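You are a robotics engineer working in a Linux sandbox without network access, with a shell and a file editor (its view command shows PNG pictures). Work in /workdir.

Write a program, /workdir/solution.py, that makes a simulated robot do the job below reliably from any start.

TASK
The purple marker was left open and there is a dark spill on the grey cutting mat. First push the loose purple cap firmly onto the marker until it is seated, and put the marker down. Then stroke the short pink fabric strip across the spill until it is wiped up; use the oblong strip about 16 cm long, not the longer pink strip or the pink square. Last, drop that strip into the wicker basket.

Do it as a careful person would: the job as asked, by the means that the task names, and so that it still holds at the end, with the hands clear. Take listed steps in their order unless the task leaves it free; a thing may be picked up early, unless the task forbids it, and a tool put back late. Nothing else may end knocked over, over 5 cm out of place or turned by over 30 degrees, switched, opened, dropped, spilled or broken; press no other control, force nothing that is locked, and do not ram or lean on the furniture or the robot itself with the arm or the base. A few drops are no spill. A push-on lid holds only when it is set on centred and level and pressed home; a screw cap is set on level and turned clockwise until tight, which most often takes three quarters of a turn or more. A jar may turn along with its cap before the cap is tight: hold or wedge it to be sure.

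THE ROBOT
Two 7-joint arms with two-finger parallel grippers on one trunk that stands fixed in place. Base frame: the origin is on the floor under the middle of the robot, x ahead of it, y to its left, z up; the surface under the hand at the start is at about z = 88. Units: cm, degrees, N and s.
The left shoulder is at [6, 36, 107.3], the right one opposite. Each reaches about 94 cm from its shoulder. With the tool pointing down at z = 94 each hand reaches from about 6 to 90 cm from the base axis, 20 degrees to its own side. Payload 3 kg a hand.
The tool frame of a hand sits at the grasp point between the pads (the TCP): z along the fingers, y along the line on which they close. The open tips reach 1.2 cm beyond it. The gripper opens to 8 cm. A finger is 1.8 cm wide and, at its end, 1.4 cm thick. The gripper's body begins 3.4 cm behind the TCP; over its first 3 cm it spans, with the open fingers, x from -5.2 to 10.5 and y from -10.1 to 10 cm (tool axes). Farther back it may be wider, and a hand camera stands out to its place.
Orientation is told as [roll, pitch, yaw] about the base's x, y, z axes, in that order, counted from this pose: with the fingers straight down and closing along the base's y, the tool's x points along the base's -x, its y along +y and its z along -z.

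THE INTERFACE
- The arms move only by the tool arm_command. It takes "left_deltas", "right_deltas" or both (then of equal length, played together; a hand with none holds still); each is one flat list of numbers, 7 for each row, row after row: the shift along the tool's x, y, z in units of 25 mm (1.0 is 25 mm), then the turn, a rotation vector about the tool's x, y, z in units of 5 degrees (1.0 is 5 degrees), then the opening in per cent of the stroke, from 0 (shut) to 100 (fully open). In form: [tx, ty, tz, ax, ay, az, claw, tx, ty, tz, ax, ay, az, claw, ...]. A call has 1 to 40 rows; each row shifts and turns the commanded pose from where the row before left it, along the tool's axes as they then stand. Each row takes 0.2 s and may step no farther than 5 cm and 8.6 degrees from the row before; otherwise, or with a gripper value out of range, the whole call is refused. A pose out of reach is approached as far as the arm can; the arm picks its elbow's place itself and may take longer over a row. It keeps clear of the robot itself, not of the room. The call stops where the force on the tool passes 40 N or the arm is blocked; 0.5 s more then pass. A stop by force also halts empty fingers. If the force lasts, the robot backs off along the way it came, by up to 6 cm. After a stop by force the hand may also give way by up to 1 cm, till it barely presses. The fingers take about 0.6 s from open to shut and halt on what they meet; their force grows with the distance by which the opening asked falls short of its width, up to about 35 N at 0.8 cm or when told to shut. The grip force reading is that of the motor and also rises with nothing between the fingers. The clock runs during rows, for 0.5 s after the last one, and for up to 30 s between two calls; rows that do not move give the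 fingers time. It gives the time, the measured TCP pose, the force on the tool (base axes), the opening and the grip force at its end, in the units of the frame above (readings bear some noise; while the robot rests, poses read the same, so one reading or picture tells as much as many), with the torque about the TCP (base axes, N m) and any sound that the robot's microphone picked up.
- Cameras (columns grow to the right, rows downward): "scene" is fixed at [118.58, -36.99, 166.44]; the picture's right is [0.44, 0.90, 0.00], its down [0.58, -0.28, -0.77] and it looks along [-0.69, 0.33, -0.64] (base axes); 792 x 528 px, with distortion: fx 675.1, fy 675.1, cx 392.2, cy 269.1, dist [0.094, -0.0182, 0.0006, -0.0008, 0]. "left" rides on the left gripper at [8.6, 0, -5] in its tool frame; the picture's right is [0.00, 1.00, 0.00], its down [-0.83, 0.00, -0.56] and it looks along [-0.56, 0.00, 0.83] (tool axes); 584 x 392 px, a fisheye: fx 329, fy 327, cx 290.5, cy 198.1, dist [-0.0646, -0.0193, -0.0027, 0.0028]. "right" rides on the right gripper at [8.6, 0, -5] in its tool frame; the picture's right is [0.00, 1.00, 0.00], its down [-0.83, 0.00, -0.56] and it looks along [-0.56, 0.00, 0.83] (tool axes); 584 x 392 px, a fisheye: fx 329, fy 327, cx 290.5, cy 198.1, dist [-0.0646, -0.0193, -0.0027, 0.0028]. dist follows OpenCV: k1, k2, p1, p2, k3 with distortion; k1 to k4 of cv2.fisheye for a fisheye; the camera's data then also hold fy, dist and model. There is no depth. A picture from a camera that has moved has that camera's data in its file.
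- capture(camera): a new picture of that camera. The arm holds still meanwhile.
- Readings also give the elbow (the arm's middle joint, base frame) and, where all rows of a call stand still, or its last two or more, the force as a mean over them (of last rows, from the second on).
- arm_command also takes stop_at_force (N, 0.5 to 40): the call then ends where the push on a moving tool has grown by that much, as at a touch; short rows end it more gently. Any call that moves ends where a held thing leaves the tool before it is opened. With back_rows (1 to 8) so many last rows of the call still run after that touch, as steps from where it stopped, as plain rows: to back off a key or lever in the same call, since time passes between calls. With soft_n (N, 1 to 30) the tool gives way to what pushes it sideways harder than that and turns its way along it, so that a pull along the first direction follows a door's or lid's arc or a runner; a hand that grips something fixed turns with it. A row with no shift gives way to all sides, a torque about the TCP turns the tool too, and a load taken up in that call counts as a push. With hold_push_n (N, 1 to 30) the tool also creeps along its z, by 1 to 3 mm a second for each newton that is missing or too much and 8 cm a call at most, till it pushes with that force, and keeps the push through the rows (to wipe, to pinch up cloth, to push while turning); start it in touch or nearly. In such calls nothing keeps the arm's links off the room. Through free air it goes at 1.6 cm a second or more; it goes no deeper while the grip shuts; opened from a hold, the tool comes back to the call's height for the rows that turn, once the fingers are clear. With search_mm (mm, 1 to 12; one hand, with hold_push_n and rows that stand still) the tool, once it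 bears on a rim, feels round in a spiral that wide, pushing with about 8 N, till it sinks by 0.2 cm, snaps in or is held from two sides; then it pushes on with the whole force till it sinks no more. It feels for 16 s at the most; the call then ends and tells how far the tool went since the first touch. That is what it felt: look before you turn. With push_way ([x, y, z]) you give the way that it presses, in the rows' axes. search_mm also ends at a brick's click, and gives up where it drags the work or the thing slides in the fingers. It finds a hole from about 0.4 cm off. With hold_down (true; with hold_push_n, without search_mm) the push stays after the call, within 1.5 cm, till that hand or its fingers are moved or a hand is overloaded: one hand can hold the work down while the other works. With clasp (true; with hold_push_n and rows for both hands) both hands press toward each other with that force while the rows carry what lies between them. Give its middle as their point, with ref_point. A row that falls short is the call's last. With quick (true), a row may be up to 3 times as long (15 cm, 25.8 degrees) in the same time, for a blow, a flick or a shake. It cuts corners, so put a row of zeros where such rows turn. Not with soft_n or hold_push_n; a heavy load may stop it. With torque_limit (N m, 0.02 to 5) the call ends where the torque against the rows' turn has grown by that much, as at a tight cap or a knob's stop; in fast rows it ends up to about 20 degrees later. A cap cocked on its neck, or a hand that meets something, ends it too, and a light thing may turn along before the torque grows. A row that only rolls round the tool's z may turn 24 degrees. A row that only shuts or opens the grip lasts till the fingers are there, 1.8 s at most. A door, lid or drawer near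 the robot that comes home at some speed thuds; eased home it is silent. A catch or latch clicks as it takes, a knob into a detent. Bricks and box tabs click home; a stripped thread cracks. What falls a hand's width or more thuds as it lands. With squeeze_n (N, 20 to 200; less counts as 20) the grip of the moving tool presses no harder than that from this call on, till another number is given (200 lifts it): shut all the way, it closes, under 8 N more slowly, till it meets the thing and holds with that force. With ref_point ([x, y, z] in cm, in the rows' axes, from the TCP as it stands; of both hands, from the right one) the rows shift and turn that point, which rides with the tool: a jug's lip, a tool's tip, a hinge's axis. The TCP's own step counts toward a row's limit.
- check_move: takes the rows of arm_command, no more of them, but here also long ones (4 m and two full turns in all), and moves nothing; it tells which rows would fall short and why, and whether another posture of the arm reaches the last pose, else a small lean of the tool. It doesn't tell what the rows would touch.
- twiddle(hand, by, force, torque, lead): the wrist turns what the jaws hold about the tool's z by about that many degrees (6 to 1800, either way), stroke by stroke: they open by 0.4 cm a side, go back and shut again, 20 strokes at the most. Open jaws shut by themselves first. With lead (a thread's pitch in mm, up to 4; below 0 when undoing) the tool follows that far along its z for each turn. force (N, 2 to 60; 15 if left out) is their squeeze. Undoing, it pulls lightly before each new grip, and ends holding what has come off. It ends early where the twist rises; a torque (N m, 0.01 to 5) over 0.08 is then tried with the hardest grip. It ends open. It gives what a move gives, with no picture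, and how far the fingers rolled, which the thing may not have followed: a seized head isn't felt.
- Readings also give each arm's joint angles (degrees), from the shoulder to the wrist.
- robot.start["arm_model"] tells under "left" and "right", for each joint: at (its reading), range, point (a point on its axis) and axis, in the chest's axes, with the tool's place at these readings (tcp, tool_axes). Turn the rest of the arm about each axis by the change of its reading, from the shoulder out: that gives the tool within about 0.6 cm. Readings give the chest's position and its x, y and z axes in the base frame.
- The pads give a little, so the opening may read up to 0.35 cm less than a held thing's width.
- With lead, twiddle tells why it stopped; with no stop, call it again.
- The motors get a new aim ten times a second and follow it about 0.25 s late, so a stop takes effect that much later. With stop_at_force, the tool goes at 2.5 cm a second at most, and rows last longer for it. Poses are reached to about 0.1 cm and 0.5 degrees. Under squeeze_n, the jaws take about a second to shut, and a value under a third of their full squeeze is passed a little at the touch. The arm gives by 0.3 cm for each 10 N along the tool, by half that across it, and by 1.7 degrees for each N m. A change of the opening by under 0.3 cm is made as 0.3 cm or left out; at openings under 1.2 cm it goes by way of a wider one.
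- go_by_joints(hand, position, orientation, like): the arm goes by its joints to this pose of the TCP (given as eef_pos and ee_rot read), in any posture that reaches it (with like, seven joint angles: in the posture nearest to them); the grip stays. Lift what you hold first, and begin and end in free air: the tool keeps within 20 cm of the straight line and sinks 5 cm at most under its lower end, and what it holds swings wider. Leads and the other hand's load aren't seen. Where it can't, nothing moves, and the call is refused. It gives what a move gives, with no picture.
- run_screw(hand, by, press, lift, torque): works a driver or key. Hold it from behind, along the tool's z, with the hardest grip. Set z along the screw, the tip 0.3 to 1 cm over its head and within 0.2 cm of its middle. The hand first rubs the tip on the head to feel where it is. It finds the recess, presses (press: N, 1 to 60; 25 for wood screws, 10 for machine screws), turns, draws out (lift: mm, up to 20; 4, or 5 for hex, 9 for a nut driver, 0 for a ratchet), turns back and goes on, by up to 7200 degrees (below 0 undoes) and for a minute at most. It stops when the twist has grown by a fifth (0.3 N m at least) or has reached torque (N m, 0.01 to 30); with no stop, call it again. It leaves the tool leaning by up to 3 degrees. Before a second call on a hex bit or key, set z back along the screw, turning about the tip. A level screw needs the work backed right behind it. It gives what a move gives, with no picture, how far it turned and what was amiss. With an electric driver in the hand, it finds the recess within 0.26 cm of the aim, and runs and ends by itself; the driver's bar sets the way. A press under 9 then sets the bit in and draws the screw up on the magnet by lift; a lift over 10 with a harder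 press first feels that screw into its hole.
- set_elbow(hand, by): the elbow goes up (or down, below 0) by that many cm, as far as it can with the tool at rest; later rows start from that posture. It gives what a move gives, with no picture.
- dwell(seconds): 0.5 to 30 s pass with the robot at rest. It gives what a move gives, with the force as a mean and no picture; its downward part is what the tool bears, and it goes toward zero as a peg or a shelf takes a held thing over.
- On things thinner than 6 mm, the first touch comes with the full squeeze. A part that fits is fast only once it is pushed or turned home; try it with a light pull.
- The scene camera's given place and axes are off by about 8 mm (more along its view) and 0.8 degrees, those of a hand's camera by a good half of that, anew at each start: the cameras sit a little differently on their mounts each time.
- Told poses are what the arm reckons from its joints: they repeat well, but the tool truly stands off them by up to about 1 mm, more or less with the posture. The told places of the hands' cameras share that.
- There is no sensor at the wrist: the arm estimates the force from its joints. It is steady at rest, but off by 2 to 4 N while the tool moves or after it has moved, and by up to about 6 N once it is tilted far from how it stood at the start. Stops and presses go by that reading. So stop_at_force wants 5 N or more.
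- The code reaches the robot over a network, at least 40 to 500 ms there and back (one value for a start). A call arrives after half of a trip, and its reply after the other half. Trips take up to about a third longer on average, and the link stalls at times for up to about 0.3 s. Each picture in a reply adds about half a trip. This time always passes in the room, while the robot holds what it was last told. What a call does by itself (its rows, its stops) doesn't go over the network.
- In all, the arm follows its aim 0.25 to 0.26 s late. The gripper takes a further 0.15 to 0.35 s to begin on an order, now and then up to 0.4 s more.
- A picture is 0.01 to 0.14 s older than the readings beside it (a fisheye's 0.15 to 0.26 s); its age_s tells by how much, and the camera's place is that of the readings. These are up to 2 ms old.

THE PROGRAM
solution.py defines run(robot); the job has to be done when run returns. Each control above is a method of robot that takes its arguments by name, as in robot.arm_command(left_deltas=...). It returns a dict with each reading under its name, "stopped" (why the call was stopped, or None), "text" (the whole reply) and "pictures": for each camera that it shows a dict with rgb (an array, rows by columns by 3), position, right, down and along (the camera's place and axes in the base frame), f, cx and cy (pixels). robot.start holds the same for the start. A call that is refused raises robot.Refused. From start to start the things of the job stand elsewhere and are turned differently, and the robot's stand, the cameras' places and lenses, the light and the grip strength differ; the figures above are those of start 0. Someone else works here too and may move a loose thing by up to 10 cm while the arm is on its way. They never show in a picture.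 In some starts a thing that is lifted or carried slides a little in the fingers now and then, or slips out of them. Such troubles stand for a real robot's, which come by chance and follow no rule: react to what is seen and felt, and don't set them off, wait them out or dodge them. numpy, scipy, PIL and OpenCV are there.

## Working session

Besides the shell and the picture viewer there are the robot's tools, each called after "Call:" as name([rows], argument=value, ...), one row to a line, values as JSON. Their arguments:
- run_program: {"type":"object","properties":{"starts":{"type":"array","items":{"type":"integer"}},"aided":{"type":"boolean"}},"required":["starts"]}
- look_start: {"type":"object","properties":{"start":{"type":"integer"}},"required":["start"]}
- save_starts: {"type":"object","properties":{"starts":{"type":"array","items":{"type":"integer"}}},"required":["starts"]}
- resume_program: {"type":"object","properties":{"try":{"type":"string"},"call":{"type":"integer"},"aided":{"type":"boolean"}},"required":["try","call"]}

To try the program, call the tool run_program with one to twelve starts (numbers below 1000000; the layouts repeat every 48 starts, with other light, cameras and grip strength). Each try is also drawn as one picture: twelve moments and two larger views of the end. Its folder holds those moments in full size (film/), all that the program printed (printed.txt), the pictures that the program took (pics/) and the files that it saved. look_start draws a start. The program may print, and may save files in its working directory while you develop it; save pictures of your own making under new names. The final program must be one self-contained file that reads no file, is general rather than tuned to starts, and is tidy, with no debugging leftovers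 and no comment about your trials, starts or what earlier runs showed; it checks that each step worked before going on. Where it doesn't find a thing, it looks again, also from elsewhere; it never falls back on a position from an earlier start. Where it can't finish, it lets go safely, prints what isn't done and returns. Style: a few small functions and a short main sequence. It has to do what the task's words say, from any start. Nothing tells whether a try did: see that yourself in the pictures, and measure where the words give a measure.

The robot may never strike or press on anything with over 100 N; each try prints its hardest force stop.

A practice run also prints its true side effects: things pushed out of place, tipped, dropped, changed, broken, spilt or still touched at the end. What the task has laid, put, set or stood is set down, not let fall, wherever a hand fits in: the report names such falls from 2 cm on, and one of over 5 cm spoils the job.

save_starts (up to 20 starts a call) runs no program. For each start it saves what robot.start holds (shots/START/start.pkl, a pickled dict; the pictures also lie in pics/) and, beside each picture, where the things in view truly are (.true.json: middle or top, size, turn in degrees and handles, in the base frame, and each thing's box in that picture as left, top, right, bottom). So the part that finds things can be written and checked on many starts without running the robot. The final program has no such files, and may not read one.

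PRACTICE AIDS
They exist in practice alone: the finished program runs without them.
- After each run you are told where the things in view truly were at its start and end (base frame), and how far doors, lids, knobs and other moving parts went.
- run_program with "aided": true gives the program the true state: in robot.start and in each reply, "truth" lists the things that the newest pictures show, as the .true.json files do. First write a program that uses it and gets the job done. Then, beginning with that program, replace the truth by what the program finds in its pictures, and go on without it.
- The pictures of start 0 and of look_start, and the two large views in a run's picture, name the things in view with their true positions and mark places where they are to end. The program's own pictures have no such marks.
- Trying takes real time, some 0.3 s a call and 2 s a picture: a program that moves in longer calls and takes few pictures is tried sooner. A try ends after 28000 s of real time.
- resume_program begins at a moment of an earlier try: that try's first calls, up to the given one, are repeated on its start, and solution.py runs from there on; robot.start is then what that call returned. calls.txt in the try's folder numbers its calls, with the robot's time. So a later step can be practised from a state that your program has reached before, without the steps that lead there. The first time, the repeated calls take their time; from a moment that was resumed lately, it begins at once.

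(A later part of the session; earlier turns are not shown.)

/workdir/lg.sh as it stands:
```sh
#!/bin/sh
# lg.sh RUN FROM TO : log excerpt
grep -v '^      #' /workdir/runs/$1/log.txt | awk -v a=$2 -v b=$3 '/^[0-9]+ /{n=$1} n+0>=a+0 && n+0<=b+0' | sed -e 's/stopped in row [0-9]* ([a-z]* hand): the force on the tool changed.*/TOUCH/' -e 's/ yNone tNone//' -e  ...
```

Call:
run_program(starts=[10,5,13,21,23,32,20,12], aided=true)

```text
start 10: the program ran to its end; ended at 164 s after 77 calls; force stops 0; side effects: none; picture: runs/016_start10/film.png
truly, at the start (base frame, cm): purple fabric marker middle [43.2, 6.2, 88.5], turned -92.0 degrees; short pink fabric strip middle [80.4, 8.0, 88.3], its own corners [[78.1, 16.3, 88.3], [76.3, 0.4, 88.3], [82.6, -0.3, 88.3], [84.4, 15.7, 88.3]], 100% lying open; wicker basket middle [40.3, -15.3, 93.5], turned -19.0 degrees; thread tension dial middle [72.6, -37.1, 112.3], turned to 90.0 degrees (shut 0.0, open 180.0); thread take-up lever middle [73.7, -40.9, 114.1], slid to 0.0 (shut -0.1, open 4.0); start and stop key middle [73.2, -36.6, 105.5], slid to -0.0 (shut 0.0, open 0.3); backstitch key middle [73.2, -39.0, 105.5], slid to -0.0 (shut 0.0, open 0.3); needle bar middle [77.3, -38.3, 102.9], slid to 0.0 (shut 0.0, open 3.0); blue star square middle [57.2, -18.2, 88.0], its own corners [[51.1, -12.8, 88.0], [51.8, -24.2, 88.0], [63.1, -23.6, 88.0], [62.5, -12.3, 88.0]], 100% lying open; presser bar middle [79.0, -38.3, 102.3], slid to 0.8 (shut 0.0, open 0.8); purple marker cap middle [39.1, 16.3, 89.8], turned -92.0 degrees; red dotted scrap middle [45.4, -16.0, 88.9], its own corners [[41.3, -14.6, 88.8], [45.4, -20.3, 88.9], [49.5, -17.4, 88.9], [45.4, -11.8, 88.9]], 100% lying open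; bobbin cover middle [70.7, -38.1, 95.5], slid to 0.0 (shut 0.0, open 3.4); bobbin middle [69.4, -24.0, 88.6], turned -92.0 degrees; sewing speed slider middle [72.2, -53.5, 112.6], slid to 0.0 (shut 0.0, open 4.4); bobbin middle [72.7, -38.1, 94.7], turned -92.0 degrees
truly, at the end (base frame, cm): purple fabric marker middle [41.5, 8.9, 88.6], turned -90.0 degrees; short pink fabric strip middle [40.7, -13.0, 89.3], its own corners [[35.5, -14.5, 90.3], [37.7, -15.7, 88.9], [43.5, -17.5, 88.9], [39.8, -14.0, 89.0]], 50% lying open; wicker basket middle [40.3, -15.3, 93.5], turned -19.0 degrees; red dotted scrap middle [45.4, -16.0, 88.9], its own corners [[41.3, -14.6, 88.8], [45.3, -20.3, 88.9], [49.5, -17.5, 88.9], [45.4, -11.8, 88.9]], 100% lying open; green dotted scrap middle [35.6, -13.6, 88.8], its own corners [[32.2, -16.4, 88.8], [39.2, -15.8, 88.8], [38.9, -10.8, 88.8], [31.9, -11.4, 88.8]], 100% lying open; blue star square middle [57.2, -18.2, 88.0], its own corners [[51.1, -12.8, 88.0], [51.8, -24.2, 88.0], [63.1, -23.6, 88.0], [62.5, -12.3, 88.0]], 100% lying open; thread tension dial middle [72.6, -37.1, 112.3], turned to 90.0 degrees (shut 0.0, open 180.0); pink flower square middle [56.2, -32.2, 88.0], its own corners [[51.5, -25.7, 88.0], [49.8, -36.9, 88.0], [61.0, -38.7, 88.0], [62.7, -27.5, 88.0]], 100% lying open; purple marker cap middle [47.1, 8.9, 88.6], turned 107.0 degrees; start and stop key middle [73.2, -36.6, 105.5], slid to -0.0 (shut 0.0, open 0.3); thread take-up lever middle [73.7, -40.9, 114.1], slid to 0.0 (shut -0.1, open 4.0); bobbin middle [69.4, -24.0, 88.6], turned -92.0 degrees; clear quilting ruler middle [74.5, 59.5, 88.5], turned -92.0 degrees
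truly, parts that move: thread tension dial turns from 0 (shut) to 180 (open) degrees: 90 at the start, 90 to 90 on the way, 90 at the end; thread take-up lever slides from -1 (shut) to 40 (open) mm: 0 at the start, 0 to 0 on the way, 0 at the end; start and stop key slides from 0 (shut) to 3 (open) mm: -0 at the start, -0 to -0 on the way, -0 at the end; backstitch key slides from 0 (shut) to 3 (open) mm: -0 at the start, -0 to -0 on the way, -0 at the end; needle bar slides from 0 (shut) to 30 (open) mm: 0 at the start, 0 to 0 on the way, 0 at the end; presser bar slides from 0 (shut) to 8 (open) mm: 8 at the start, 8 to 8 on the way, 8 at the end; bobbin cover slides from 0 (shut) to 34 (open) mm: 0 at the start, 0 to 0 on the way, 0 at the end; sewing speed slider slides from 0 (shut) to 44 (open) mm: 0 at the start, 0 to 0 on the way, 0 at the end
[77 t164] Done.

start 5: the program ran to its end; ended at 176 s after 89 calls; force stops 1, the hardest at 58 N; side effects: none; picture: runs/016_start5/film.png
truly, at the start (base frame, cm): purple fabric marker middle [38.8, 9.5, 88.5], turned -85.0 degrees; short pink fabric strip middle [75.5, 16.0, 88.3], its own corners [[72.2, 23.9, 88.3], [72.4, 7.9, 88.3], [78.7, 8.1, 88.3], [78.5, 24.1, 88.3]], 100% lying open; wicker basket middle [43.1, -17.6, 93.5], turned -125.0 degrees; thread tension dial middle [73.4, -29.8, 112.3], turned to 90.0 degrees (shut 0.0, open 180.0); thread take-up lever middle [74.9, -33.3, 114.1], slid to 0.0 (shut -0.1, open 4.0); start and stop key middle [73.9, -29.1, 105.5], slid to -0.0 (shut 0.0, open 0.3); backstitch key middle [74.2, -31.5, 105.5], slid to -0.0 (shut 0.0, open 0.3); blue star square middle [55.7, -12.9, 88.0], its own corners [[49.0, -8.3, 88.0],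 [51.1, -19.5, 88.0], [62.3, -17.6, 88.0], [60.2, -6.4, 88.0]], 100% lying open; presser bar middle [79.9, -30.1, 102.3], slid to 0.8 (shut 0.0, open 0.8); green dotted scrap middle [46.0, -13.6, 88.9], its own corners [[44.1, -9.7, 88.9], [43.0, -16.6, 88.9], [47.9, -17.5, 88.9], [49.0, -10.6, 88.9]], 100% lying open; bobbin cover middle [71.7, -30.9, 95.5], slid to 0.0 (shut 0.0, open 3.4); bobbin middle [68.6, -17.2, 88.6], turned -84.0 degrees; bobbin middle [73.6, -30.8, 94.7], turned -84.0 degrees; pink flower square middle [56.5, -26.9, 88.0], its own corners [[51.0, -21.0, 88.0], [50.7, -32.4, 88.0], [62.0, -32.8, 88.0], [62.4, -21.4, 88.0]], 100% lying open; bobbin middle [72.9, -18.0, 88.6], turned -84.0 degrees; presser foot middle [79.4, -30.2, 97.3], slid to -0.0 (shut 0.0, open 0.4)
truly, at the end (base frame, cm): purple fabric marker middle [34.5, 8.8, 88.6], turned -84.0 degrees; short pink fabric strip middle [42.9, -15.7, 89.5], its own corners [[38.3, -12.6, 88.8], [39.3, -18.4, 88.8], [44.9, -18.7, 88.9], [42.1, -17.6, 89.0]], 45% lying open; wicker basket middle [43.1, -17.6, 93.5], turned -125.0 degrees; green dotted scrap middle [46.0, -13.6, 88.9], its own corners [[44.1, -9.7, 88.9], [43.0, -16.6, 88.9], [47.9, -17.5, 88.9], [49.0, -10.5, 88.9]], 100% lying open; red dotted scrap middle [41.1, -22.4, 88.8], its own corners [[43.5, -18.9, 88.9], [37.0, -21.3, 88.8], [38.6, -26.0, 88.8], [45.2, -23.6, 88.9]], 100% lying open; thread tension dial middle [73.4, -29.8, 112.3], turned to 90.0 degrees (shut 0.0, open 180.0); blue star square middle [55.7, -12.9, 88.0], its own corners [[49.0, -8.3, 88.0], [51.1, -19.5, 88.0], [62.3, -17.6, 88.0], [60.2, -6.4, 88.0]], 100% lying open; start and stop key middle [73.9, -29.1, 105.5], slid to -0.0 (shut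 0.0, open 0.3); pink flower square middle [56.5, -26.9, 88.0], its own corners [[51.0, -21.0, 88.0], [50.7, -32.4, 88.0], [62.0, -32.8, 88.0], [62.4, -21.4, 88.0]], 100% lying open; backstitch key middle [74.2, -31.5, 105.5], slid to -0.0 (shut 0.0, open 0.3); blue and cream quilt unit middle [66.5, 60.0, 88.3], its own corners [[52.5, 64.2, 88.3], [53.7, 53.3, 88.3], [80.1, 55.9, 88.3], [79.0, 66.7, 88.3]], 100% lying open; bobbin cover middle [71.7, -30.9, 95.5], slid to 0.0 (shut 0.0, open 3.4); clear quilting ruler middle [63.2, 66.4, 88.5], turned -85.0 degrees; bobbin middle [68.6, -17.2, 88.6], turned -84.0 degrees; needle bar middle [78.2, -30.4, 102.9], slid to 0.0 (shut 0.0, open 3.0); purple marker cap middle [40.1, 9.4, 88.6], turned -90.0 degrees
truly, parts that move: thread tension dial turns from 0 (shut) to 180 (open) degrees: 90 at the start, 90 to 90 on the way, 90 at the end; thread take-up lever slides from -1 (shut) to 40 (open) mm: 0 at the start, 0 to 0 on the way, 0 at the end; start and stop key slides from 0 (shut) to 3 (open) mm: -0 at the start, -0 to -0 on the way, -0 at the end; backstitch key slides from 0 (shut) to 3 (open) mm: -0 at the start, -0 to -0 on the way, -0 at the end; presser bar slides from 0 (shut) to 8 (open) mm: 8 at the start, 8 to 8 on the way, 8 at the end; bobbin cover slides from 0 (shut) to 34 (open) mm: 0 at the start, 0 to 0 on the way, 0 at the end; presser foot slides from 0 (shut) to 4 (open) mm: -0 at the start, -0 to -0 on the way, -0 at the end; bobbin winder shaft turns from 0 (shut) to 360 (open) degrees: 0 at the start, 0 to 0 on the way, 0 at the end
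[48 t84] Trying to wipe up the spill: the pinch caught no cloth.
[89 t175] Done.

start 13: the program ran to its end; ended at 145 s after 77 calls; force stops 0; side effects: none; picture: runs/016_start13/film.png
truly, at the start (base frame, cm): purple fabric marker middle [40.5, 5.6, 88.5], turned -88.0 degrees; short pink fabric strip middle [77.5, 9.8, 88.3], its own corners [[74.7, 17.9, 88.3], [74.0, 1.9, 88.3], [80.3, 1.6, 88.3], [81.1, 17.7, 88.3]], 100% lying open; wicker basket middle [36.1, -19.6, 93.5], turned -65.0 degrees; thread tension dial middle [72.6, -35.8, 112.3], turned to 90.0 degrees (shut 0.0, open 180.0); thread take-up lever middle [73.9, -39.5, 114.1], slid to 0.0 (shut -0.1, open 4.0); start and stop key middle [73.2, -35.2, 105.5], slid to -0.0 (shut 0.0, open 0.3); backstitch key middle [73.3, -37.6, 105.5], slid to -0.0 (shut 0.0, open 0.3); needle bar middle [77.4, -36.7, 102.9], slid to 0.0 (shut 0.0, open 3.0); presser bar middle [79.1, -36.6, 102.3], slid to 0.8 (shut 0.0, open 0.8); sewing speed slider middle [73.3, -52.2, 112.6], slid to 0.0 (shut 0.0, open 4.4); bobbin cover middle [70.9, -36.9, 95.5], slid to 0.0 (shut 0.0, open 3.4); presser foot middle [78.6, -36.6, 97.3], slid to -0.0 (shut 0.0, open 0.4); bobbin middle [72.8, -36.8, 94.7], turned -88.0 degrees; feed dogs middle [77.9, -36.6, 95.5], slid to 0.0 (shut 0.0, open 0.3); thread spool middle [81.5, -56.0, 119.8], turned -88.0 degrees; bobbin middle [68.6, -22.9, 88.6], turned -88.0 degrees
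truly, at the end (base frame, cm): purple fabric marker middle [38.2, 8.8, 88.6], turned -87.0 degrees; short pink fabric strip middle [34.5, -18.0, 89.5], its own corners [[29.0, -19.3, 88.9], [33.9, -22.0, 88.9], [39.6, -19.8, 88.8], [32.8, -19.5, 88.9]], 53% lying open; wicker basket middle [36.1, -19.6, 93.5], turned -65.0 degrees; green dotted scrap middle [33.9, -14.9, 88.8], its own corners [[29.6, -14.8, 88.8], [35.2, -19.0, 88.8], [38.3, -15.1, 88.8], [32.7, -10.8, 88.8]], 100% lying open; red dotted scrap middle [39.2, -23.7, 88.8], its own corners [[37.3, -19.8, 88.8], [36.1, -26.7, 88.8], [41.0, -27.6, 88.8], [42.2, -20.7, 88.8]], 100% lying open; blue star square middle [56.0, -17.9, 88.0], its own corners [[49.7, -12.9, 88.0], [51.0, -24.2, 88.0], [62.3, -22.9, 88.0], [61.0, -11.6, 88.0]], 100% lying open; pink flower square middle [56.0, -31.9, 88.0], its own corners [[50.8, -25.7, 88.0], [49.8, -37.0, 88.0], [61.2, -38.2, 88.0], [62.2, -26.8, 88.0]], 100% lying open; clear quilting ruler middle [68.3, 60.8, 88.5], turned -88.0 degrees; blue and cream quilt unit middle [71.3, 54.2, 88.3], its own corners [[57.5, 59.3, 88.3], [58.1, 48.4, 88.3], [84.6, 49.3, 88.3], [84.2, 60.2, 88.3]], 100% lying open; purple marker cap middle [43.9, 9.0, 88.6], turned -101.0 degrees
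truly, parts that move: thread tension dial turns from 0 (shut) to 180 (open) degrees: 90 at the start, 90 to 90 on the way, 90 at the end; thread take-up lever slides from -1 (shut) to 40 (open) mm: 0 at the start, 0 to 0 on the way, 0 at the end; start and stop key slides from 0 (shut) to 3 (open) mm: -0 at the start, -0 to -0 on the way, -0 at the end; backstitch key slides from 0 (shut) to 3 (open) mm: -0 at the start, -0 to -0 on the way, -0 at the end; needle bar slides from 0 (shut) to 30 (open) mm: 0 at the start, 0 to 0 on the way, 0 at the end; presser bar slides from 0 (shut) to 8 (open) mm: 8 at the start, 8 to 8 on the way, 8 at the end; sewing speed slider slides from 0 (shut) to 44 (open) mm: 0 at the start, 0 to 0 on the way, 0 at the end; bobbin cover slides from 0 (shut) to 34 (open) mm: 0 at the start, 0 to 0 on the way, 0 at the end
[77 t145] Done.

start 21: the program ran to its end; ended at 144 s after 77 calls; force stops 0; side effects: none; picture: runs/016_start21/film.png
truly, at the start (base frame, cm): purple fabric marker middle [37.3, 10.7, 88.5], turned -88.0 degrees; short pink fabric strip middle [74.4, 14.8, 88.3], its own corners [[71.6, 22.9, 88.3], [70.8, 6.9, 88.3], [77.1, 6.6, 88.3], [77.9, 22.7, 88.3]], 100% lying open; wicker basket middle [34.0, -14.4, 93.5], turned 132.0 degrees; thread tension dial middle [69.4, -30.8, 112.3], turned to 90.0 degrees (shut 0.0, open 180.0); thread take-up lever middle [70.6, -34.4, 114.1], slid to 0.0 (shut -0.1, open 4.0); start and stop key middle [69.9, -30.2, 105.5], slid to -0.0 (shut 0.0, open 0.3); backstitch key middle [70.0, -32.6, 105.5], slid to -0.0 (shut 0.0, open 0.3); needle bar middle [74.1, -31.7, 102.9], slid to 0.0 (shut 0.0, open 3.0); presser bar middle [75.8, -31.6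, 102.3], slid to 0.8 (shut 0.0, open 0.8); bobbin cover middle [67.6, -31.8, 95.5], slid to 0.0 (shut 0.0, open 3.4); sewing speed slider middle [69.9, -47.2, 112.6], slid to 0.0 (shut 0.0, open 4.4); bobbin middle [69.5, -31.8, 94.7], turned -88.0 degrees; presser foot middle [75.3, -31.6, 97.3], slid to -0.0 (shut 0.0, open 0.4); blue star square middle [52.7, -12.9, 88.0], its own corners [[46.4, -7.8, 88.0], [47.7, -19.1, 88.0], [59.0, -17.9, 88.0], [57.7, -6.6, 88.0]], 100% lying open; bobbin middle [65.4, -17.9, 88.6], turned -88.0 degrees; bobbin middle [69.6, -19.0, 88.6], turned -88.0 degrees
truly, at the end (base frame, cm): purple fabric marker middle [35.4, 15.6, 88.6], turned -88.0 degrees; short pink fabric strip middle [34.3, -14.9, 89.5], its own corners [[30.0, -12.4, 89.2], [30.6, -14.4, 89.0], [36.6, -14.9, 88.8], [32.7, -14.1, 89.0]], 42% lying open; wicker basket middle [34.0, -14.4, 93.5], turned 132.0 degrees; green dotted scrap middle [37.7, -18.4, 88.9], its own corners [[41.9, -17.1, 88.9], [35.2, -15.0, 89.0], [33.6, -19.6, 88.8], [40.2, -21.7, 88.8]], 100% lying open; red dotted scrap middle [29.5, -11.4, 88.8], its own corners [[32.6, -14.4, 88.8], [31.3, -7.6, 88.8], [26.4, -8.4, 88.8], [27.6, -15.2, 88.8]], 100% lying open; blue star square middle [52.7, -12.9, 88.0], its own corners [[46.4, -7.8, 88.0], [47.7, -19.1, 88.0], [59.0, -17.9, 88.0], [57.7, -6.6, 88.0]], 100% lying open; thread tension dial middle [69.4, -30.8, 112.3], turned to 90.0 degrees (shut 0.0, open 180.0); pink flower square middle [52.7, -26.9, 88.0], its own corners [[47.6, -20.6, 88.0], [46.5, -32.0, 88.0], [57.8, -33.1, 88.0], [58.9, -21.8, 88.0]], 100% lying open; blue and cream quilt unit middle [68.3, 59.3, 88.3], its own corners [[54.5, 64.4, 88.3], [55.0, 53.4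, 88.3], [81.6, 54.3, 88.3], [81.2, 65.2, 88.3]], 100% lying open; clear quilting ruler middle [65.3, 65.8, 88.5], turned -88.0 degrees; start and stop key middle [69.9, -30.2, 105.5], slid to -0.0 (shut 0.0, open 0.3); backstitch key middle [70.0, -32.6, 105.5], slid to -0.0 (shut 0.0, open 0.3); purple marker cap middle [41.0, 15.7, 88.6], turned -119.0 degrees; bobbin middle [65.4, -17.9, 88.6], turned -88.0 degrees
truly, parts that move: thread tension dial turns from 0 (shut) to 180 (open) degrees: 90 at the start, 90 to 90 on the way, 90 at the end; thread take-up lever slides from -1 (shut) to 40 (open) mm: 0 at the start, 0 to 0 on the way, 0 at the end; start and stop key slides from 0 (shut) to 3 (open) mm: -0 at the start, -0 to -0 on the way, -0 at the end; backstitch key slides from 0 (shut) to 3 (open) mm: -0 at the start, -0 to -0 on the way, -0 at the end; needle bar slides from 0 (shut) to 30 (open) mm: 0 at the start, 0 to 0 on the way, 0 at the end; presser bar slides from 0 (shut) to 8 (open) mm: 8 at the start, 8 to 8 on the way, 8 at the end; bobbin cover slides from 0 (shut) to 34 (open) mm: 0 at the start, 0 to 0 on the way, 0 at the end; sewing speed slider slides from 0 (shut) to 44 (open) mm: 0 at the start, 0 to 0 on the way, 0 at the end
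[77 t144] Done.

start 23: the program ran to its end; ended at 186 s after 104 calls; force stops 0; side effects: none; picture: runs/016_start23/film.png
truly, at the start (base frame, cm): purple fabric marker middle [41.1, 10.1, 88.5], turned -89.0 degrees; short pink fabric strip middle [78.2, 13.6, 88.3], its own corners [[75.5, 21.7, 88.3], [74.5, 5.8, 88.3], [80.8, 5.4, 88.3], [81.9, 21.4, 88.3]], 100% lying open; wicker basket middle [38.4, -18.1, 93.5], turned -59.0 degrees; thread tension dial middle [72.4, -31.9, 112.3], turned to 90.0 degrees (shut 0.0, open 180.0); thread take-up lever middle [73.6, -35.6, 114.1], slid to 0.0 (shut -0.1, open 4.0); start and stop key middle [73.0, -31.3, 105.5], slid to -0.0 (shut 0.0, open 0.3); backstitch key middle [73.0, -33.7, 105.5], slid to -0.0 (shut 0.0, open 0.3); blue star square middle [56.1, -13.7, 88.0], its own corners [[49.9, -8.5, 88.0], [51.0, -19.8, 88.0], [62.3, -18.8, 88.0], [61.2, -7.5, 88.0]], 100% lying open; needle bar middle [77.1, -32.9, 102.9], slid to 0.0 (shut 0.0, open 3.0); presser bar middle [78.8, -32.8, 102.3], slid to 0.8 (shut 0.0, open 0.8); purple marker cap middle [36.5, 20.1, 89.8], turned -89.0 degrees; bobbin cover middle [70.5, -32.9, 95.5], slid to 0.0 (shut 0.0, open 3.4); bobbin middle [68.6, -18.9, 88.6], turned -89.0 degrees; pink flower square middle [55.8, -27.7, 88.0], its own corners [[50.7, -21.4, 88.0], [49.5, -32.7, 88.0], [60.8, -33.9, 88.0], [61.9, -22.6, 88.0]], 100% lying open; red dotted scrap middle [38.9, -23.3, 88.8], its own corners [[42.3, -20.8, 88.9], [35.4, -20.9, 88.8], [35.5, -25.9, 88.8], [42.4, -25.7, 89.0]], 100% lying open; bobbin middle [72.5, -32.9, 94.7], turned -89.0 degrees
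truly, at the end (base frame, cm): purple fabric marker middle [37.4, 10.5, 88.6], turned -90.0 degrees; short pink fabric strip middle [38.9, -19.1, 89.2], its own corners [[41.0, -12.6, 88.8], [42.8, -24.9, 88.9], [40.0, -25.0, 88.9], [34.8, -13.3, 88.9]], 72% lying open; wicker basket middle [38.4, -18.1, 93.5], turned -59.0 degrees; red dotted scrap middle [38.9, -23.4, 88.8], its own corners [[42.4, -21.1, 88.9], [35.5, -20.9, 88.8], [35.3, -25.8, 88.8], [42.2, -26.0, 89.0]], 100% lying open; green dotted scrap middle [34.0, -11.8, 88.8], its own corners [[31.4, -8.4, 88.9], [31.8, -15.4, 88.8], [36.7, -15.2, 88.8], [36.3, -8.3, 88.8]], 100% lying open; thread tension dial middle [72.4, -31.9, 112.3], turned to 90.0 degrees (shut 0.0, open 180.0); blue star square middle [56.1, -13.7, 88.0], its own corners [[49.9, -8.5, 88.0], [51.0, -19.8, 88.0], [62.3, -18.8, 88.0], [61.2, -7.5, 88.0]], 100% lying open; pink flower square middle [55.8, -27.7, 88.0], its own corners [[50.7, -21.4, 88.0], [49.5, -32.7, 88.0], [60.8, -33.9, 88.0], [61.9, -22.6, 88.0]], 100% lying open; thread take-up lever middle [73.6, -35.6, 114.1], slid to 0.0 (shut -0.1, open 4.0); start and stop key middle [73.0, -31.3, 105.5], slid to -0.0 (shut 0.0, open 0.3); backstitch key middle [73.0, -33.7, 105.5], slid to -0.0 (shut 0.0, open 0.3); bobbin cover middle [70.5, -32.9, 95.5], slid to 0.0 (shut 0.0, open 3.4); blue and cream quilt unit middle [72.9, 58.2, 88.3], its own corners [[59.2, 63.5, 88.3], [59.5, 52.6, 88.3], [86.1, 53.0, 88.3], [85.9, 63.8, 88.3]], 100% lying open; clear quilting ruler middle [70.1, 64.8, 88.5], turned -89.0 degrees; purple marker cap middle [43.0, 10.5, 88.6], turned 91.0 degrees; bobbin middle [68.6, -18.9, 88.6], turned -89.0 degrees
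truly, parts that move: thread tension dial turns from 0 (shut) to 180 (open) degrees: 90 at the start, 90 to 90 on the way, 90 at the end; thread take-up lever slides from -1 (shut) to 40 (open) mm: 0 at the start, 0 to 0 on the way, 0 at the end; start and stop key slides from 0 (shut) to 3 (open) mm: -0 at the start, -0 to -0 on the way, -0 at the end; backstitch key slides from 0 (shut) to 3 (open) mm: -0 at the start, -0 to -0 on the way, -0 at the end; needle bar slides from 0 (shut) to 30 (open) mm: 0 at the start, 0 to 0 on the way, 0 at the end; presser bar slides from 0 (shut) to 8 (open) mm: 8 at the start, 8 to 8 on the way, 8 at the end; bobbin cover slides from 0 (shut) to 34 (open) mm: 0 at the start, 0 to 0 on the way, 0 at the end; sewing speed slider slides from 0 (shut) to 44 (open) mm: 0 at the start, 0 to 0 on the way, 0 at the end
[32 t54] Trying to cap the marker and put it down: a held thing slipped out of the fingers.
[46 t72] Trying to cap the marker and put it down: a held thing slipped out of the fingers.
[104 t186] Done.

start 32: the program ran to its end; ended at 174 s after 77 calls; force stops 0; side effects: none; picture: runs/016_start32/film.png
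truly, at the start (base frame, cm): purple fabric marker middle [43.0, 5.4, 88.5], turned -89.0 degrees; short pink fabric strip middle [80.1, 8.9, 88.3], its own corners [[77.5, 17.0, 88.3], [76.4, 1.1, 88.3], [82.7, 0.7, 88.3], [83.8, 16.7, 88.3]], 100% lying open; wicker basket middle [35.3, -20.5, 93.5], turned -112.0 degrees; thread tension dial middle [74.3, -36.6, 112.3], turned to 90.0 degrees (shut 0.0, open 180.0); thread take-up lever middle [75.5, -40.3, 114.1], slid to 0.0 (shut -0.1, open 4.0); start and stop key middle [74.9, -36.0, 105.5], slid to -0.0 (shut 0.0, open 0.3); backstitch key middle [74.9, -38.4, 105.5], slid to -0.0 (shut 0.0, open 0.3); needle bar middle [79.1, -37.6, 102.9], slid to 0.0 (shut 0.0, open 3.0); presser bar middle [80.8, -37.5, 102.3], slid to 0.8 (shut 0.0, open 0.8); bobbin cover middle [72.5, -37.6, 95.5], slid to 0.0 (shut 0.0, open 3.4); blue star square middle [58.0, -18.4, 88.0], its own corners [[51.8, -13.2, 88.0], [52.9, -24.5, 88.0], [64.3, -23.5, 88.0], [63.1, -12.2, 88.0]], 100% lying open; sewing speed slider middle [74.6, -53.0, 112.6], slid to 0.0 (shut 0.0, open 4.4); bobbin middle [74.5, -37.6, 94.7], turned -89.0 degrees; bobbin middle [70.6, -23.7, 88.6], turned -89.0 degrees; presser foot middle [80.2, -37.5, 97.3], slid to -0.0 (shut 0.0, open 0.4); pink flower square middle [57.7, -32.4, 88.0], its own corners [[52.7, -26.0, 88.0], [51.5, -37.4, 88.0], [62.7, -38.7, 88.0], [64.0, -27.4, 88.0]], 100% lying open
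truly, at the end (base frame, cm): purple fabric marker middle [40.4, 7.1, 88.6], turned -89.0 degrees; short pink fabric strip middle [35.6, -20.0, 89.2], its own corners [[32.5, -20.2, 88.8], [32.8, -20.3, 88.9], [38.9, -20.9, 88.9], [38.8, -20.8, 88.9]], 33% lying open; wicker basket middle [35.3, -20.5, 93.5], turned -112.0 degrees; green dotted scrap middle [37.3, -15.9, 88.8], its own corners [[34.6, -12.5, 88.8], [34.9, -19.5, 88.8], [39.9, -19.3, 88.8], [39.6, -12.3, 88.8]], 100% lying open; red dotted scrap middle [34.4, -25.6, 88.8], its own corners [[36.0, -21.5, 88.8], [30.1, -25.4, 88.8], [32.8, -29.6, 88.8], [38.6, -25.7, 88.8]], 100% lying open; blue star square middle [58.0, -18.4, 88.0], its own corners [[51.8, -13.2, 88.0], [52.9, -24.5, 88.0], [64.3, -23.5, 88.0], [63.1, -12.2, 88.0]], 100% lying open; pink flower square middle [57.7, -32.4, 88.0], its own corners [[52.7, -26.0, 88.0], [51.5, -37.4, 88.0], [62.7, -38.7, 88.0], [64.0, -27.4, 88.0]], 100% lying open; thread tension dial middle [74.3, -36.6, 112.3], turned to 90.0 degrees (shut 0.0, open 180.0); clear quilting ruler middle [72.0, 60.0, 88.5], turned -89.0 degrees; purple marker cap middle [46.1, 7.2, 88.6], turned -121.0 degrees; blue and cream quilt unit middle [74.8, 53.5, 88.3], its own corners [[61.2, 58.8, 88.3], [61.5, 47.8, 88.3], [88.0, 48.3, 88.3], [87.8, 59.1, 88.3]], 100% lying open
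truly, parts that move: thread tension dial turns from 0 (shut) to 180 (open) degrees: 90 at the start, 90 to 90 on the way, 90 at the end; thread take-up lever slides from -1 (shut) to 40 (open) mm: 0 at the start, 0 to 0 on the way, 0 at the end; start and stop key slides from 0 (shut) to 3 (open) mm: -0 at the start, -0 to -0 on the way, -0 at the end; backstitch key slides from 0 (shut) to 3 (open) mm: -0 at the start, -0 to -0 on the way, -0 at the end; needle bar slides from 0 (shut) to 30 (open) mm: 0 at the start, 0 to 0 on the way, 0 at the end; presser bar slides from 0 (shut) to 8 (open) mm: 8 at the start, 8 to 8 on the way, 8 at the end; bobbin cover slides from 0 (shut) to 34 (open) mm: 0 at the start, 0 to 0 on the way, 0 at the end; sewing speed slider slides from 0 (shut) to 44 (open) mm: 0 at the start, 0 to 0 on the way, 0 at the end
[77 t174] Done.

start 20: the program ran to its end; ended at 156 s after 90 calls; force stops 1, the hardest at 116 N; side effects: none; picture: runs/016_start20/film.png
truly, at the start (base frame, cm): purple fabric marker middle [41.5, -12.4, 88.5], turned -94.0 degrees; short pink fabric strip middle [78.8, -12.3, 88.3], its own corners [[76.9, -4.0, 88.3], [74.4, -19.7, 88.3], [80.6, -20.7, 88.3], [83.2, -4.8, 88.3]], 100% lying open; wicker basket middle [34.4, -64.0, 93.5], turned 80.0 degrees; thread tension dial middle [68.9, -57.1, 112.3], turned to 90.0 degrees (shut 0.0, open 180.0); thread take-up lever middle [69.8, -60.8, 114.1], slid to 0.0 (shut -0.1, open 4.0); start and stop key middle [69.6, -56.5, 105.5], slid to -0.0 (shut 0.0, open 0.3); backstitch key middle [69.4, -58.9, 105.5], slid to -0.0 (shut 0.0, open 0.3); blue star square middle [54.4, -37.5, 88.0], its own corners [[48.6, -31.8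, 88.0], [48.7, -43.2, 88.0], [60.1, -43.1, 88.0], [60.0, -31.8, 88.0]], 100% lying open; pink flower square middle [52.8, -51.4, 88.0], its own corners [[48.4, -44.6, 88.0], [46.1, -55.8, 88.0], [57.3, -58.1, 88.0], [59.5, -47.0, 88.0]], 100% lying open; bobbin cover middle [67.0, -57.9, 95.5], slid to 0.0 (shut 0.0, open 3.4); red dotted scrap middle [34.2, -58.8, 88.8], its own corners [[33.5, -63.1, 88.8], [38.4, -58.1, 88.8], [34.9, -54.6, 88.8], [30.0, -59.6, 88.8]], 100% lying open; sewing speed slider middle [67.7, -73.4, 112.6], slid to 0.0 (shut 0.0, open 4.4); presser bar middle [75.3, -58.5, 102.3], slid to 0.8 (shut 0.0, open 0.8); bobbin middle [69.0, -58.1, 94.7], turned -94.0 degrees; bobbin middle [66.4, -43.8, 88.6], turned -94.0 degrees; purple marker cap middle [37.9, -2.1, 89.8], turned -94.0 degrees
truly, at the end (base frame, cm): purple fabric marker middle [39.4, -11.9, 88.6], turned -95.0 degrees; short pink fabric strip middle [35.0, -67.5, 89.3], its own corners [[31.3, -64.2, 90.7], [31.8, -65.7, 88.9], [35.2, -64.2, 88.8], [37.0, -62.3, 88.8]], 55% lying open; wicker basket middle [34.4, -64.0, 93.5], turned 80.0 degrees; green dotted scrap middle [33.5, -68.9, 88.8], its own corners [[36.9, -71.6, 88.8], [34.9, -64.9, 88.8], [30.1, -66.2, 88.8], [32.0, -72.9, 88.8]], 100% lying open; red dotted scrap middle [34.3, -58.6, 88.8], its own corners [[33.5, -62.8, 88.8], [38.5, -58.0, 88.8], [35.0, -54.3, 88.8], [30.0, -59.2, 88.8]], 100% lying open; sewing speed slider middle [67.7, -73.4, 112.6], slid to 0.0 (shut 0.0, open 4.4); thread tension dial middle [68.9, -57.1, 112.3], turned to 90.0 degrees (shut 0.0, open 180.0); start and stop key middle [69.6, -56.5, 105.5], slid to -0.0 (shut 0.0, open 0.3); pink flower square middle [52.8, -51.4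, 88.0], its own corners [[48.4, -44.6, 88.0], [46.1, -55.8, 88.0], [57.3, -58.1, 88.0], [59.5, -47.0, 88.0]], 100% lying open; stitch length dial middle [65.0, -85.2, 103.0], turned to 60.0 degrees (shut 0.0, open 180.0); feed dog switch middle [64.7, -68.3, 92.8], slid to 0.0 (shut 0.0, open 2.0); bobbin cover middle [67.0, -57.9, 95.5], slid to 0.0 (shut 0.0, open 3.4); bobbin winder shaft middle [71.6, -85.3, 117.4], turned to 0.0 degrees (shut 0.0, open 360.0); thread spool middle [75.6, -78.1, 119.8], turned -94.0 degrees; bobbin middle [69.0, -58.1, 94.7], turned -94.0 degrees; bobbin winder lever middle [71.4, -88.2, 118.0], slid to 0.0 (shut 0.0, open 1.2)
truly, parts that move: thread tension dial turns from 0 (shut) to 180 (open) degrees: 90 at the start, 90 to 90 on the way, 90 at the end; thread take-up lever slides from -1 (shut) to 40 (open) mm: 0 at the start, 0 to 0 on the way, 0 at the end; start and stop key slides from 0 (shut) to 3 (open) mm: -0 at the start, -0 to -0 on the way, -0 at the end; backstitch key slides from 0 (shut) to 3 (open) mm: -0 at the start, -0 to -0 on the way, -0 at the end; bobbin cover slides from 0 (shut) to 34 (open) mm: 0 at the start, 0 to 0 on the way, 0 at the end; sewing speed slider slides from 0 (shut) to 44 (open) mm: 0 at the start, 0 to 0 on the way, 0 at the end; presser bar slides from 0 (shut) to 8 (open) mm: 8 at the start, 8 to 8 on the way, 8 at the end; presser foot slides from 0 (shut) to 4 (open) mm: -0 at the start, -0 to -0 on the way, -0 at the end
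[49 t80] Trying to wipe up the spill: a held thing slipped out of the fingers.
[90 t156] Done.

start 12: the program ran to its end; ended at 173 s after 91 calls; force stops 0; side effects: none; picture: runs/016_start12/film.png
truly, at the start (base frame, cm): purple fabric marker middle [44.2, 18.4, 88.5], turned -96.0 degrees; short pink fabric strip middle [81.4, 17.3, 88.3], its own corners [[79.8, 25.7, 88.3], [76.8, 10.0, 88.3], [83.0, 8.9, 88.3], [86.1, 24.7, 88.3]], 100% lying open; wicker basket middle [37.0, -16.9, 93.5], turned -168.0 degrees; thread tension dial middle [70.1, -27.1, 112.3], turned to 90.0 degrees (shut 0.0, open 180.0); thread take-up lever middle [70.8, -30.9, 114.1], slid to 0.0 (shut -0.1, open 4.0); start and stop key middle [70.8, -26.6, 105.5], slid to -0.0 (shut 0.0, open 0.3); backstitch key middle [70.5, -28.9, 105.5], slid to -0.0 (shut 0.0, open 0.3); needle bar middle [74.7, -28.7, 102.9], slid to 0.0 (shut 0.0, open 3.0); presser bar middle [76.4, -28.8, 102.3], slid to 0.8 (shut 0.0, open 0.8); bobbin cover middle [68.2, -27.9, 95.5], slid to 0.0 (shut 0.0, open 3.4); sewing speed slider middle [68.4, -43.4, 112.6], slid to 0.0 (shut 0.0, open 4.4); blue star square middle [56.2, -7.0, 88.0], its own corners [[50.6, -1.1, 88.0], [50.4, -12.5, 88.0], [61.7, -12.9, 88.0], [62.0, -1.5, 88.0]], 100% lying open; green dotted scrap middle [41.9, -15.9, 88.9], its own corners [[43.2, -11.8, 88.9], [37.7, -16.0, 88.8], [40.6, -20.1, 88.9], [46.2, -15.8, 88.9]], 100% lying open; pink flower square middle [54.2, -20.9, 88.0], its own corners [[49.9, -14.0, 88.0], [47.3, -25.1, 88.0], [58.4, -27.8, 88.0], [61.0, -16.7, 88.0]], 100% lying open; purple marker cap middle [40.9, 28.9, 89.8], turned -96.0 degrees; bobbin middle [70.1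, -28.1, 94.7], turned -96.0 degrees
truly, at the end (base frame, cm): purple fabric marker middle [42.1, 18.9, 88.6], turned -96.0 degrees; short pink fabric strip middle [39.0, -15.6, 89.7], its own corners [[35.7, -15.8, 88.8], [35.7, -18.6, 89.6], [39.8, -18.2, 89.0], [41.8, -14.5, 89.2]], 40% lying open; wicker basket middle [37.0, -16.9, 93.5], turned -168.0 degrees; green dotted scrap middle [42.0, -15.9, 88.9], its own corners [[43.3, -11.8, 88.9], [37.7, -16.0, 88.8], [40.6, -20.1, 88.9], [46.2, -15.9, 88.9]], 100% lying open; red dotted scrap middle [32.3, -19.0, 88.8], its own corners [[36.6, -18.0, 88.8], [30.1, -15.3, 88.8], [28.1, -19.9, 88.8], [34.5, -22.6, 88.8]], 100% lying open; pink flower square middle [54.2, -20.9, 88.0], its own corners [[49.9, -14.0, 88.0], [47.3, -25.1, 88.0], [58.4, -27.8, 88.0], [61.0, -16.7, 88.0]], 100% lying open; blue star square middle [56.2, -7.0, 88.0], its own corners [[50.6, -1.1, 88.0], [50.4, -12.5, 88.0], [61.7, -12.9, 88.0], [62.0, -1.5, 88.0]], 100% lying open; bobbin cover middle [68.2, -27.9, 95.5], slid to 0.0 (shut 0.0, open 3.4); bobbin middle [70.1, -28.1, 94.7], turned -96.0 degrees; bobbin middle [68.0, -13.8, 88.6], turned -96.0 degrees
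truly, parts that move: thread tension dial turns from 0 (shut) to 180 (open) degrees: 90 at the start, 90 to 90 on the way, 90 at the end; thread take-up lever slides from -1 (shut) to 40 (open) mm: 0 at the start, 0 to 0 on the way, 0 at the end; start and stop key slides from 0 (shut) to 3 (open) mm: -0 at the start, -0 to -0 on the way, -0 at the end; backstitch key slides from 0 (shut) to 3 (open) mm: -0 at the start, -0 to -0 on the way, -0 at the end; needle bar slides from 0 (shut) to 30 (open) mm: 0 at the start, 0 to 0 on the way, 0 at the end; presser bar slides from 0 (shut) to 8 (open) mm: 8 at the start, 8 to 8 on the way, 8 at the end; bobbin cover slides from 0 (shut) to 34 (open) mm: 0 at the start, 0 to 0 on the way, 0 at the end; sewing speed slider slides from 0 (shut) to 44 (open) mm: 0 at the start, 0 to 0 on the way, 0 at the end
[21 t31] Trying to cap the marker and put it down: a held thing slipped out of the fingers.
[91 t173] Done.
```

```bash
cd /workdir && for s in 20 5; do echo == $s; grep -n "passed its limit" runs/016_start$s/log.txt | cut -c1-500; done; ./lg.sh 016_start20 40 62 330; echo; ./lg.sh 016_start5 40 60 330
```

```text
== 20
110:46 t76.3 R wipe_spill>take_strip>grip rows 6 {'hold_push_n': 5} [78.93,-12.11,89.64] [0.0,-0.3,-9.2] F [1.3,1.0,1.5] gap 2.96 0.53 gf 1.4 q [10,53,14,65,-12,64,33] stops so far: 1, the hardest at 116 N; stopped in row 1 (right hand): the force on the tool passed its limit at 116 N (the readings are from after the stop); the commanded pose is now the m
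== 5
110:45 t78.6 L wipe_spill>take_strip>grip rows 6 {'hold_push_n': 5} [75.4,15.94,89.64] [-0.1,0.1,0.2] F [-0.6,-1.5,0.0] gap 3.98 3.04 gf 0.0 q [10,42,8,83,-7,56,20] stops so far: 1, the hardest at 58 N; stopped in row 2 (left hand): the force on the tool passed its limit at 58 N (the readings are from after the stop); the commanded pose is now the mea
40 t69.6 R wipe_spill>take_strip>approach>travel rows 2  [79.01,-12.13,96.5] [0.0,0.0,-9.9] F [0.5,1.9,0.2] gap 2.96 4.02 gf 0.2 
41 capture right wipe_spill>take_strip>approach
      TRUE mk [39.4,-11.9,88.6] y-95.0 t89 | cap [45.0,-12.4,88.6] y87.0 t90
      -> see_strip ([78.87,-12.16,88.3] [0.16,0.99,0.0] [16.34,6.51] 103.14) 0.0s
42 t71.0 R wipe_spill>take_strip rows 3  [78.96,-12.17,90.97] [0.4,-0.2,-8.8] F [1.6,0.6,-1.2] gap 2.96 4.02 gf 0.1 
43 t73.2 R wipe_spill>take_strip rows 9 {'stop_at_force': 5} [78.87,-12.15,89.65] [-0.1,-0.2,-8.9] F [0.6,1.7,0.7] gap 2.96 4.02 gf 0.0 TOUCH
44 capture right wipe_spill>take_strip
      TRUE mk [39.4,-11.9,88.6] y-95.0 t89 | cap [45.0,-12.4,88.6] y87.0 t90
      -> see_used_strip ([78.76,-12.33,88.3] [0.16,0.99,0.0] [16.23,6.46] 84.27) 0.0s
45 t75.3 R wipe_spill>take_strip>grip rows 6 {'hold_push_n': 5} [78.91,-12.13,89.57] [0.0,-0.3,-8.9] F [1.6,1.0,5.4] gap 2.96 4.0 gf 0.0 
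46 t76.3 R wipe_spill>take_strip>grip rows 6 {'hold_push_n': 5} [78.93,-12.11,89.64] [0.0,-0.3,-9.2] F [1.3,1.0,1.5] gap 2.96 0.53 gf 1.4 stops so far: 1, the hardest at 116 N; stopped in row 1 (right hand): the force on the tool passed its limit at 116 N (the readings are from after the stop); the commanded pose is now the m
47 t77.7 R wipe_spill>stroke>rise rows 1  [78.96,-12.05,90.58] [0.0,-0.2,-9.2] F [1.3,1.1,0.4] gap 2.96 0.0 gf 16.2 stops so far: 1, the hardest at 116 N
48 t78.9 R wipe_spill>grip rows 1  [78.96,-12.05,90.59] [0.0,-0.2,-9.2] F [1.4,1.1,0.5] gap 2.96 4.0 gf 0.0 stops so far: 1, the hardest at 116 N
49 t80.1 R wipe_spill>rise rows 3  [78.93,-12.11,98.48] [0.0,-0.2,-9.2] F [0.1,1.1,-1.1] gap 2.96 4.0 gf 0.1 stops so far: 1, the hardest at 116 N
!! Trying to wipe up the spill: a held thing slipped out of the fingers.
50 t80.9 L wipe_spill>take_strip>park>travel rows 1  [44.95,50.04,121.03] [-0.1,-0.1,0.2] F [2.0,-1.1,0.0] gap 2.96 4.0 gf 0.1 stops so far: 1, the hardest at 116 N
51 t81.9 R wipe_spill>take_strip>approach>travel rows 2  [78.95,-12.03,102.89] [0.0,-0.2,-9.2] F [0.6,0.4,-2.2] gap 2.96 4.0 gf 0.0 stops so far: 1, the hardest at 116 N
52 capture right wipe_spill>take_strip>approach
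      TRUE mk [39.4,-11.9,88.6] y-95.0 t89 | cap [45.0,-12.4,88.6] y87.0 t90
      -> see_used_strip ([78.81,-11.87,88.3] [-0.15,0.99,0.0] [16.04,6.36] 96.81) 0.0s
53 t83.4 R wipe_spill>take_strip>approach>travel rows 3  [78.74,-11.9,96.61] [0.1,0.3,8.8] F [0.7,2.1,0.3] gap 2.96 4.0 gf 0.1 stops so far: 1, the hardest at 116 N
54 capture right wipe_spill>take_strip>approach
      TRUE mk [39.4,-11.9,88.6] y-95.0 t89 | cap [45.0,-12.4,88.6] y87.0 t90
      -> see_used_strip ([79.03,-11.82,88.3] [-0.15,0.99,0.0] [16.34,6.51] 101.19) 0.0s
55 t84.8 R wipe_spill>take_strip rows 3  [79.08,-11.83,90.96] [0.1,-0.3,8.6] F [2.2,1.1,-1.7] gap 2.96 4.0 gf 0.1 stops so far: 1, the hardest at 116 N
56 t86.9 R wipe_spill>take_strip rows 9 {'stop_at_force': 5} [79.08,-11.79,89.68] [-0.2,0.1,8.6] F [-1.3,2.0,0.7] gap 2.96 4.0 gf 0.1 stops so far: 1, the hardest at 116 N; TOUCH
57 capture right wipe_spill>take_strip
      TRUE mk [39.4,-11.9,88.6] y-95.0 t89 | cap [45.0,-12.4,88.6] y87.0 t90
      -> see_used_strip ([78.97,-11.88,88.3] [-0.15,0.99,0.0] [16.2,6.45] 83.35) 0.0s
58 t88.9 R wipe_spill>take_strip>grip rows 6 {'hold_push_n': 5} [79.11,-11.77,89.66] [-0.1,0.0,8.7] F [-2.4,1.3,5.0] gap 2.96 3.99 gf 0.0 stops so far: 1, the hardest at 116 N
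59 t92.2 R wipe_spill>take_strip>grip rows 6 {'hold_push_n': 5} [79.06,-11.76,89.66] [-0.1,-0.3,8.7] F [1.3,3.5,4.6] gap 2.96 0.2 gf 20.8 stops so far: 1, the hardest at 116 N
60 t93.0 R wipe_spill>stroke>rise rows 1  [79.06,-11.77,90.16] [-0.2,-0.1,8.7] F [1.3,2.2,0.0] gap 2.96 0.2 gf 21.2 stops so far: 1, the hardest at 116 N
61 t95.8 R wipe_spill>stroke rows 11  [64.66,-4.64,90.63] [0.0,0.0,0.2] F [1.9,0.9,-0.3] gap 2.96 0.2 gf 20.4 stops so far: 1, the hardest at 116 N
62 t97.2 R wipe_spill>stroke rows 4 {'stop_at_force': 5} [64.64,-4.51,89.66] [0.0,0.0,-0.2] F [1.8,0.7,1.7] gap 2.96 0.2 gf 20.7 stops so far: 1, the hardest at 116 N

40 t72.8 L wipe_spill>take_strip>approach>travel rows 2  [75.45,15.8,96.5] [0.2,-0.2,0.2] F [-0.3,-1.1,-0.7] gap 3.98 3.04 gf 0.1 
41 capture left wipe_spill>take_strip>approach
      TRUE mk [34.5,8.8,88.6] y-84.0 t89 | cap [40.1,9.4,88.6] y-90.0 t89
      -> see_strip ([75.35,15.91,88.3] [-0.01,1.0,0.0] [16.06,6.4] 99.44) 0.0s
42 t74.7 L wipe_spill>take_strip rows 3  [75.4,15.93,91.08] [-0.2,0.1,0.2] F [0.2,-1.3,-0.3] gap 3.98 3.04 gf 0.0 
43 t77.1 L wipe_spill>take_strip rows 9 {'stop_at_force': 5} [75.35,15.95,89.61] [-0.2,0.1,0.2] F [0.5,-1.5,-0.2] gap 3.98 3.04 gf 0.1 TOUCH
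44 capture left wipe_spill>take_strip
      TRUE mk [34.5,8.8,88.6] y-84.0 t89 | cap [40.1,9.4,88.6] y-90.0 t89
      -> see_used_strip ([75.4,15.89,88.3] [-0.01,1.0,0.0] [16.15,6.45] 83.74) 0.0s
45 t78.6 L wipe_spill>take_strip>grip rows 6 {'hold_push_n': 5} [75.4,15.94,89.64] [-0.1,0.1,0.2] F [-0.6,-1.5,0.0] gap 3.98 3.04 gf 0.0 stops so far: 1, the hardest at 58 N; stopped in row 2 (left hand): the force on the tool passed its limit at 58 N (the readings are from after the stop); the commanded pose is now the mea
46 t81.0 L wipe_spill>take_strip>grip rows 6 {'hold_push_n': 5} [75.45,15.91,89.62] [-0.1,0.0,0.2] F [-1.6,-1.0,5.3] gap 0.0 3.04 gf 24.3 stops so far: 1, the hardest at 58 N
47 t83.0 L wipe_spill>take_strip>grip rows 1  [75.44,15.9,89.64] [-0.1,0.1,0.2] F [-0.4,-1.6,0.7] gap 4.0 3.04 gf 0.1 stops so far: 1, the hardest at 58 N
48 t84.3 L wipe_spill>take_strip>rise rows 3  [75.42,15.95,96.26] [-0.2,0.0,0.2] F [-0.3,-2.0,-0.6] gap 4.0 3.04 gf 0.1 stops so far: 1, the hardest at 58 N
!! Trying to wipe up the spill: the pinch caught no cloth.
49 t85.3 R wipe_spill>take_strip>park>travel rows 1  [44.96,-49.97,121.04] [0.0,0.0,0.0] F [0.1,-0.8,1.3] gap 4.0 3.04 gf 0.1 stops so far: 1, the hardest at 58 N
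50 t86.5 L wipe_spill>take_strip>approach>travel rows 2  [75.38,15.98,103.01] [-0.2,-0.1,0.2] F [0.0,-1.6,-1.7] gap 4.0 3.04 gf 0.1 stops so far: 1, the hardest at 58 N
51 capture left wipe_spill>take_strip>approach
      TRUE mk [34.5,8.8,88.6] y-84.0 t89 
      -> see_used_strip ([75.56,17.79,88.3] [-0.0,1.0,0.0] [16.24,6.46] 101.29) 0.0s
52 t88.0 L wipe_spill>take_strip>approach>travel rows 2  [75.43,17.78,96.52] [0.3,-0.1,0.2] F [-0.8,0.2,-0.8] gap 4.0 3.04 gf 0.1 stops so far: 1, the hardest at 58 N
53 capture left wipe_spill>take_strip>approach
      TRUE mk [34.5,8.8,88.6] y-84.0 t89 | cap [40.1,9.4,88.6] y-90.0 t89
      -> see_used_strip ([75.42,17.87,88.3] [0.0,1.0,0.0] [16.07,6.38] 99.16) 0.0s
54 t90.0 L wipe_spill>take_strip rows 3  [75.5,17.83,91.06] [-0.1,0.3,0.2] F [-1.0,-0.8,-1.2] gap 4.0 3.04 gf 0.1 stops so far: 1, the hardest at 58 N
55 t92.3 L wipe_spill>take_strip rows 9 {'stop_at_force': 5} [75.45,17.89,89.57] [0.0,0.2,-0.3] F [-1.5,-1.8,-1.3] gap 4.0 3.04 gf 0.0 stops so far: 1, the hardest at 58 N; TOUCH
56 capture left wipe_spill>take_strip
      TRUE mk [34.5,8.8,88.6] y-84.0 t89 | cap [40.1,9.4,88.6] y-90.0 t89
      -> see_used_strip ([75.54,17.84,88.3] [-0.0,1.0,0.0] [16.14,6.45] 83.45) 0.0s
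57 t94.7 L wipe_spill>take_strip>grip rows 6 {'hold_push_n': 5} [75.49,17.88,89.61] [0.0,-0.3,-0.3] F [-1.6,-2.6,4.8] gap 4.0 3.04 gf 0.0 stops so far: 1, the hardest at 58 N
58 t101.5 L wipe_spill>take_strip>grip rows 6 {'hold_push_n': 5} [75.51,17.89,89.61] [0.0,-0.5,-0.2] F [-0.1,-1.5,4.7] gap 0.2 3.04 gf 3.5 stops so far: 1, the hardest at 58 N
59 t102.5 L wipe_spill>stroke>rise rows 1  [75.48,17.93,90.16] [0.0,-0.3,-0.2] F [-0.2,-1.0,-2.0] gap 0.2 3.04 gf 2.9 stops so far: 1, the hardest at 58 N
60 t105.3 L wipe_spill>stroke rows 10  [61.1,20.06,90.63] [-0.2,0.1,-0.2] F [-0.7,-0.4,-1.4] gap 0.2 3.04 gf 3.5 stops so far: 1, the hardest at 58 N
```

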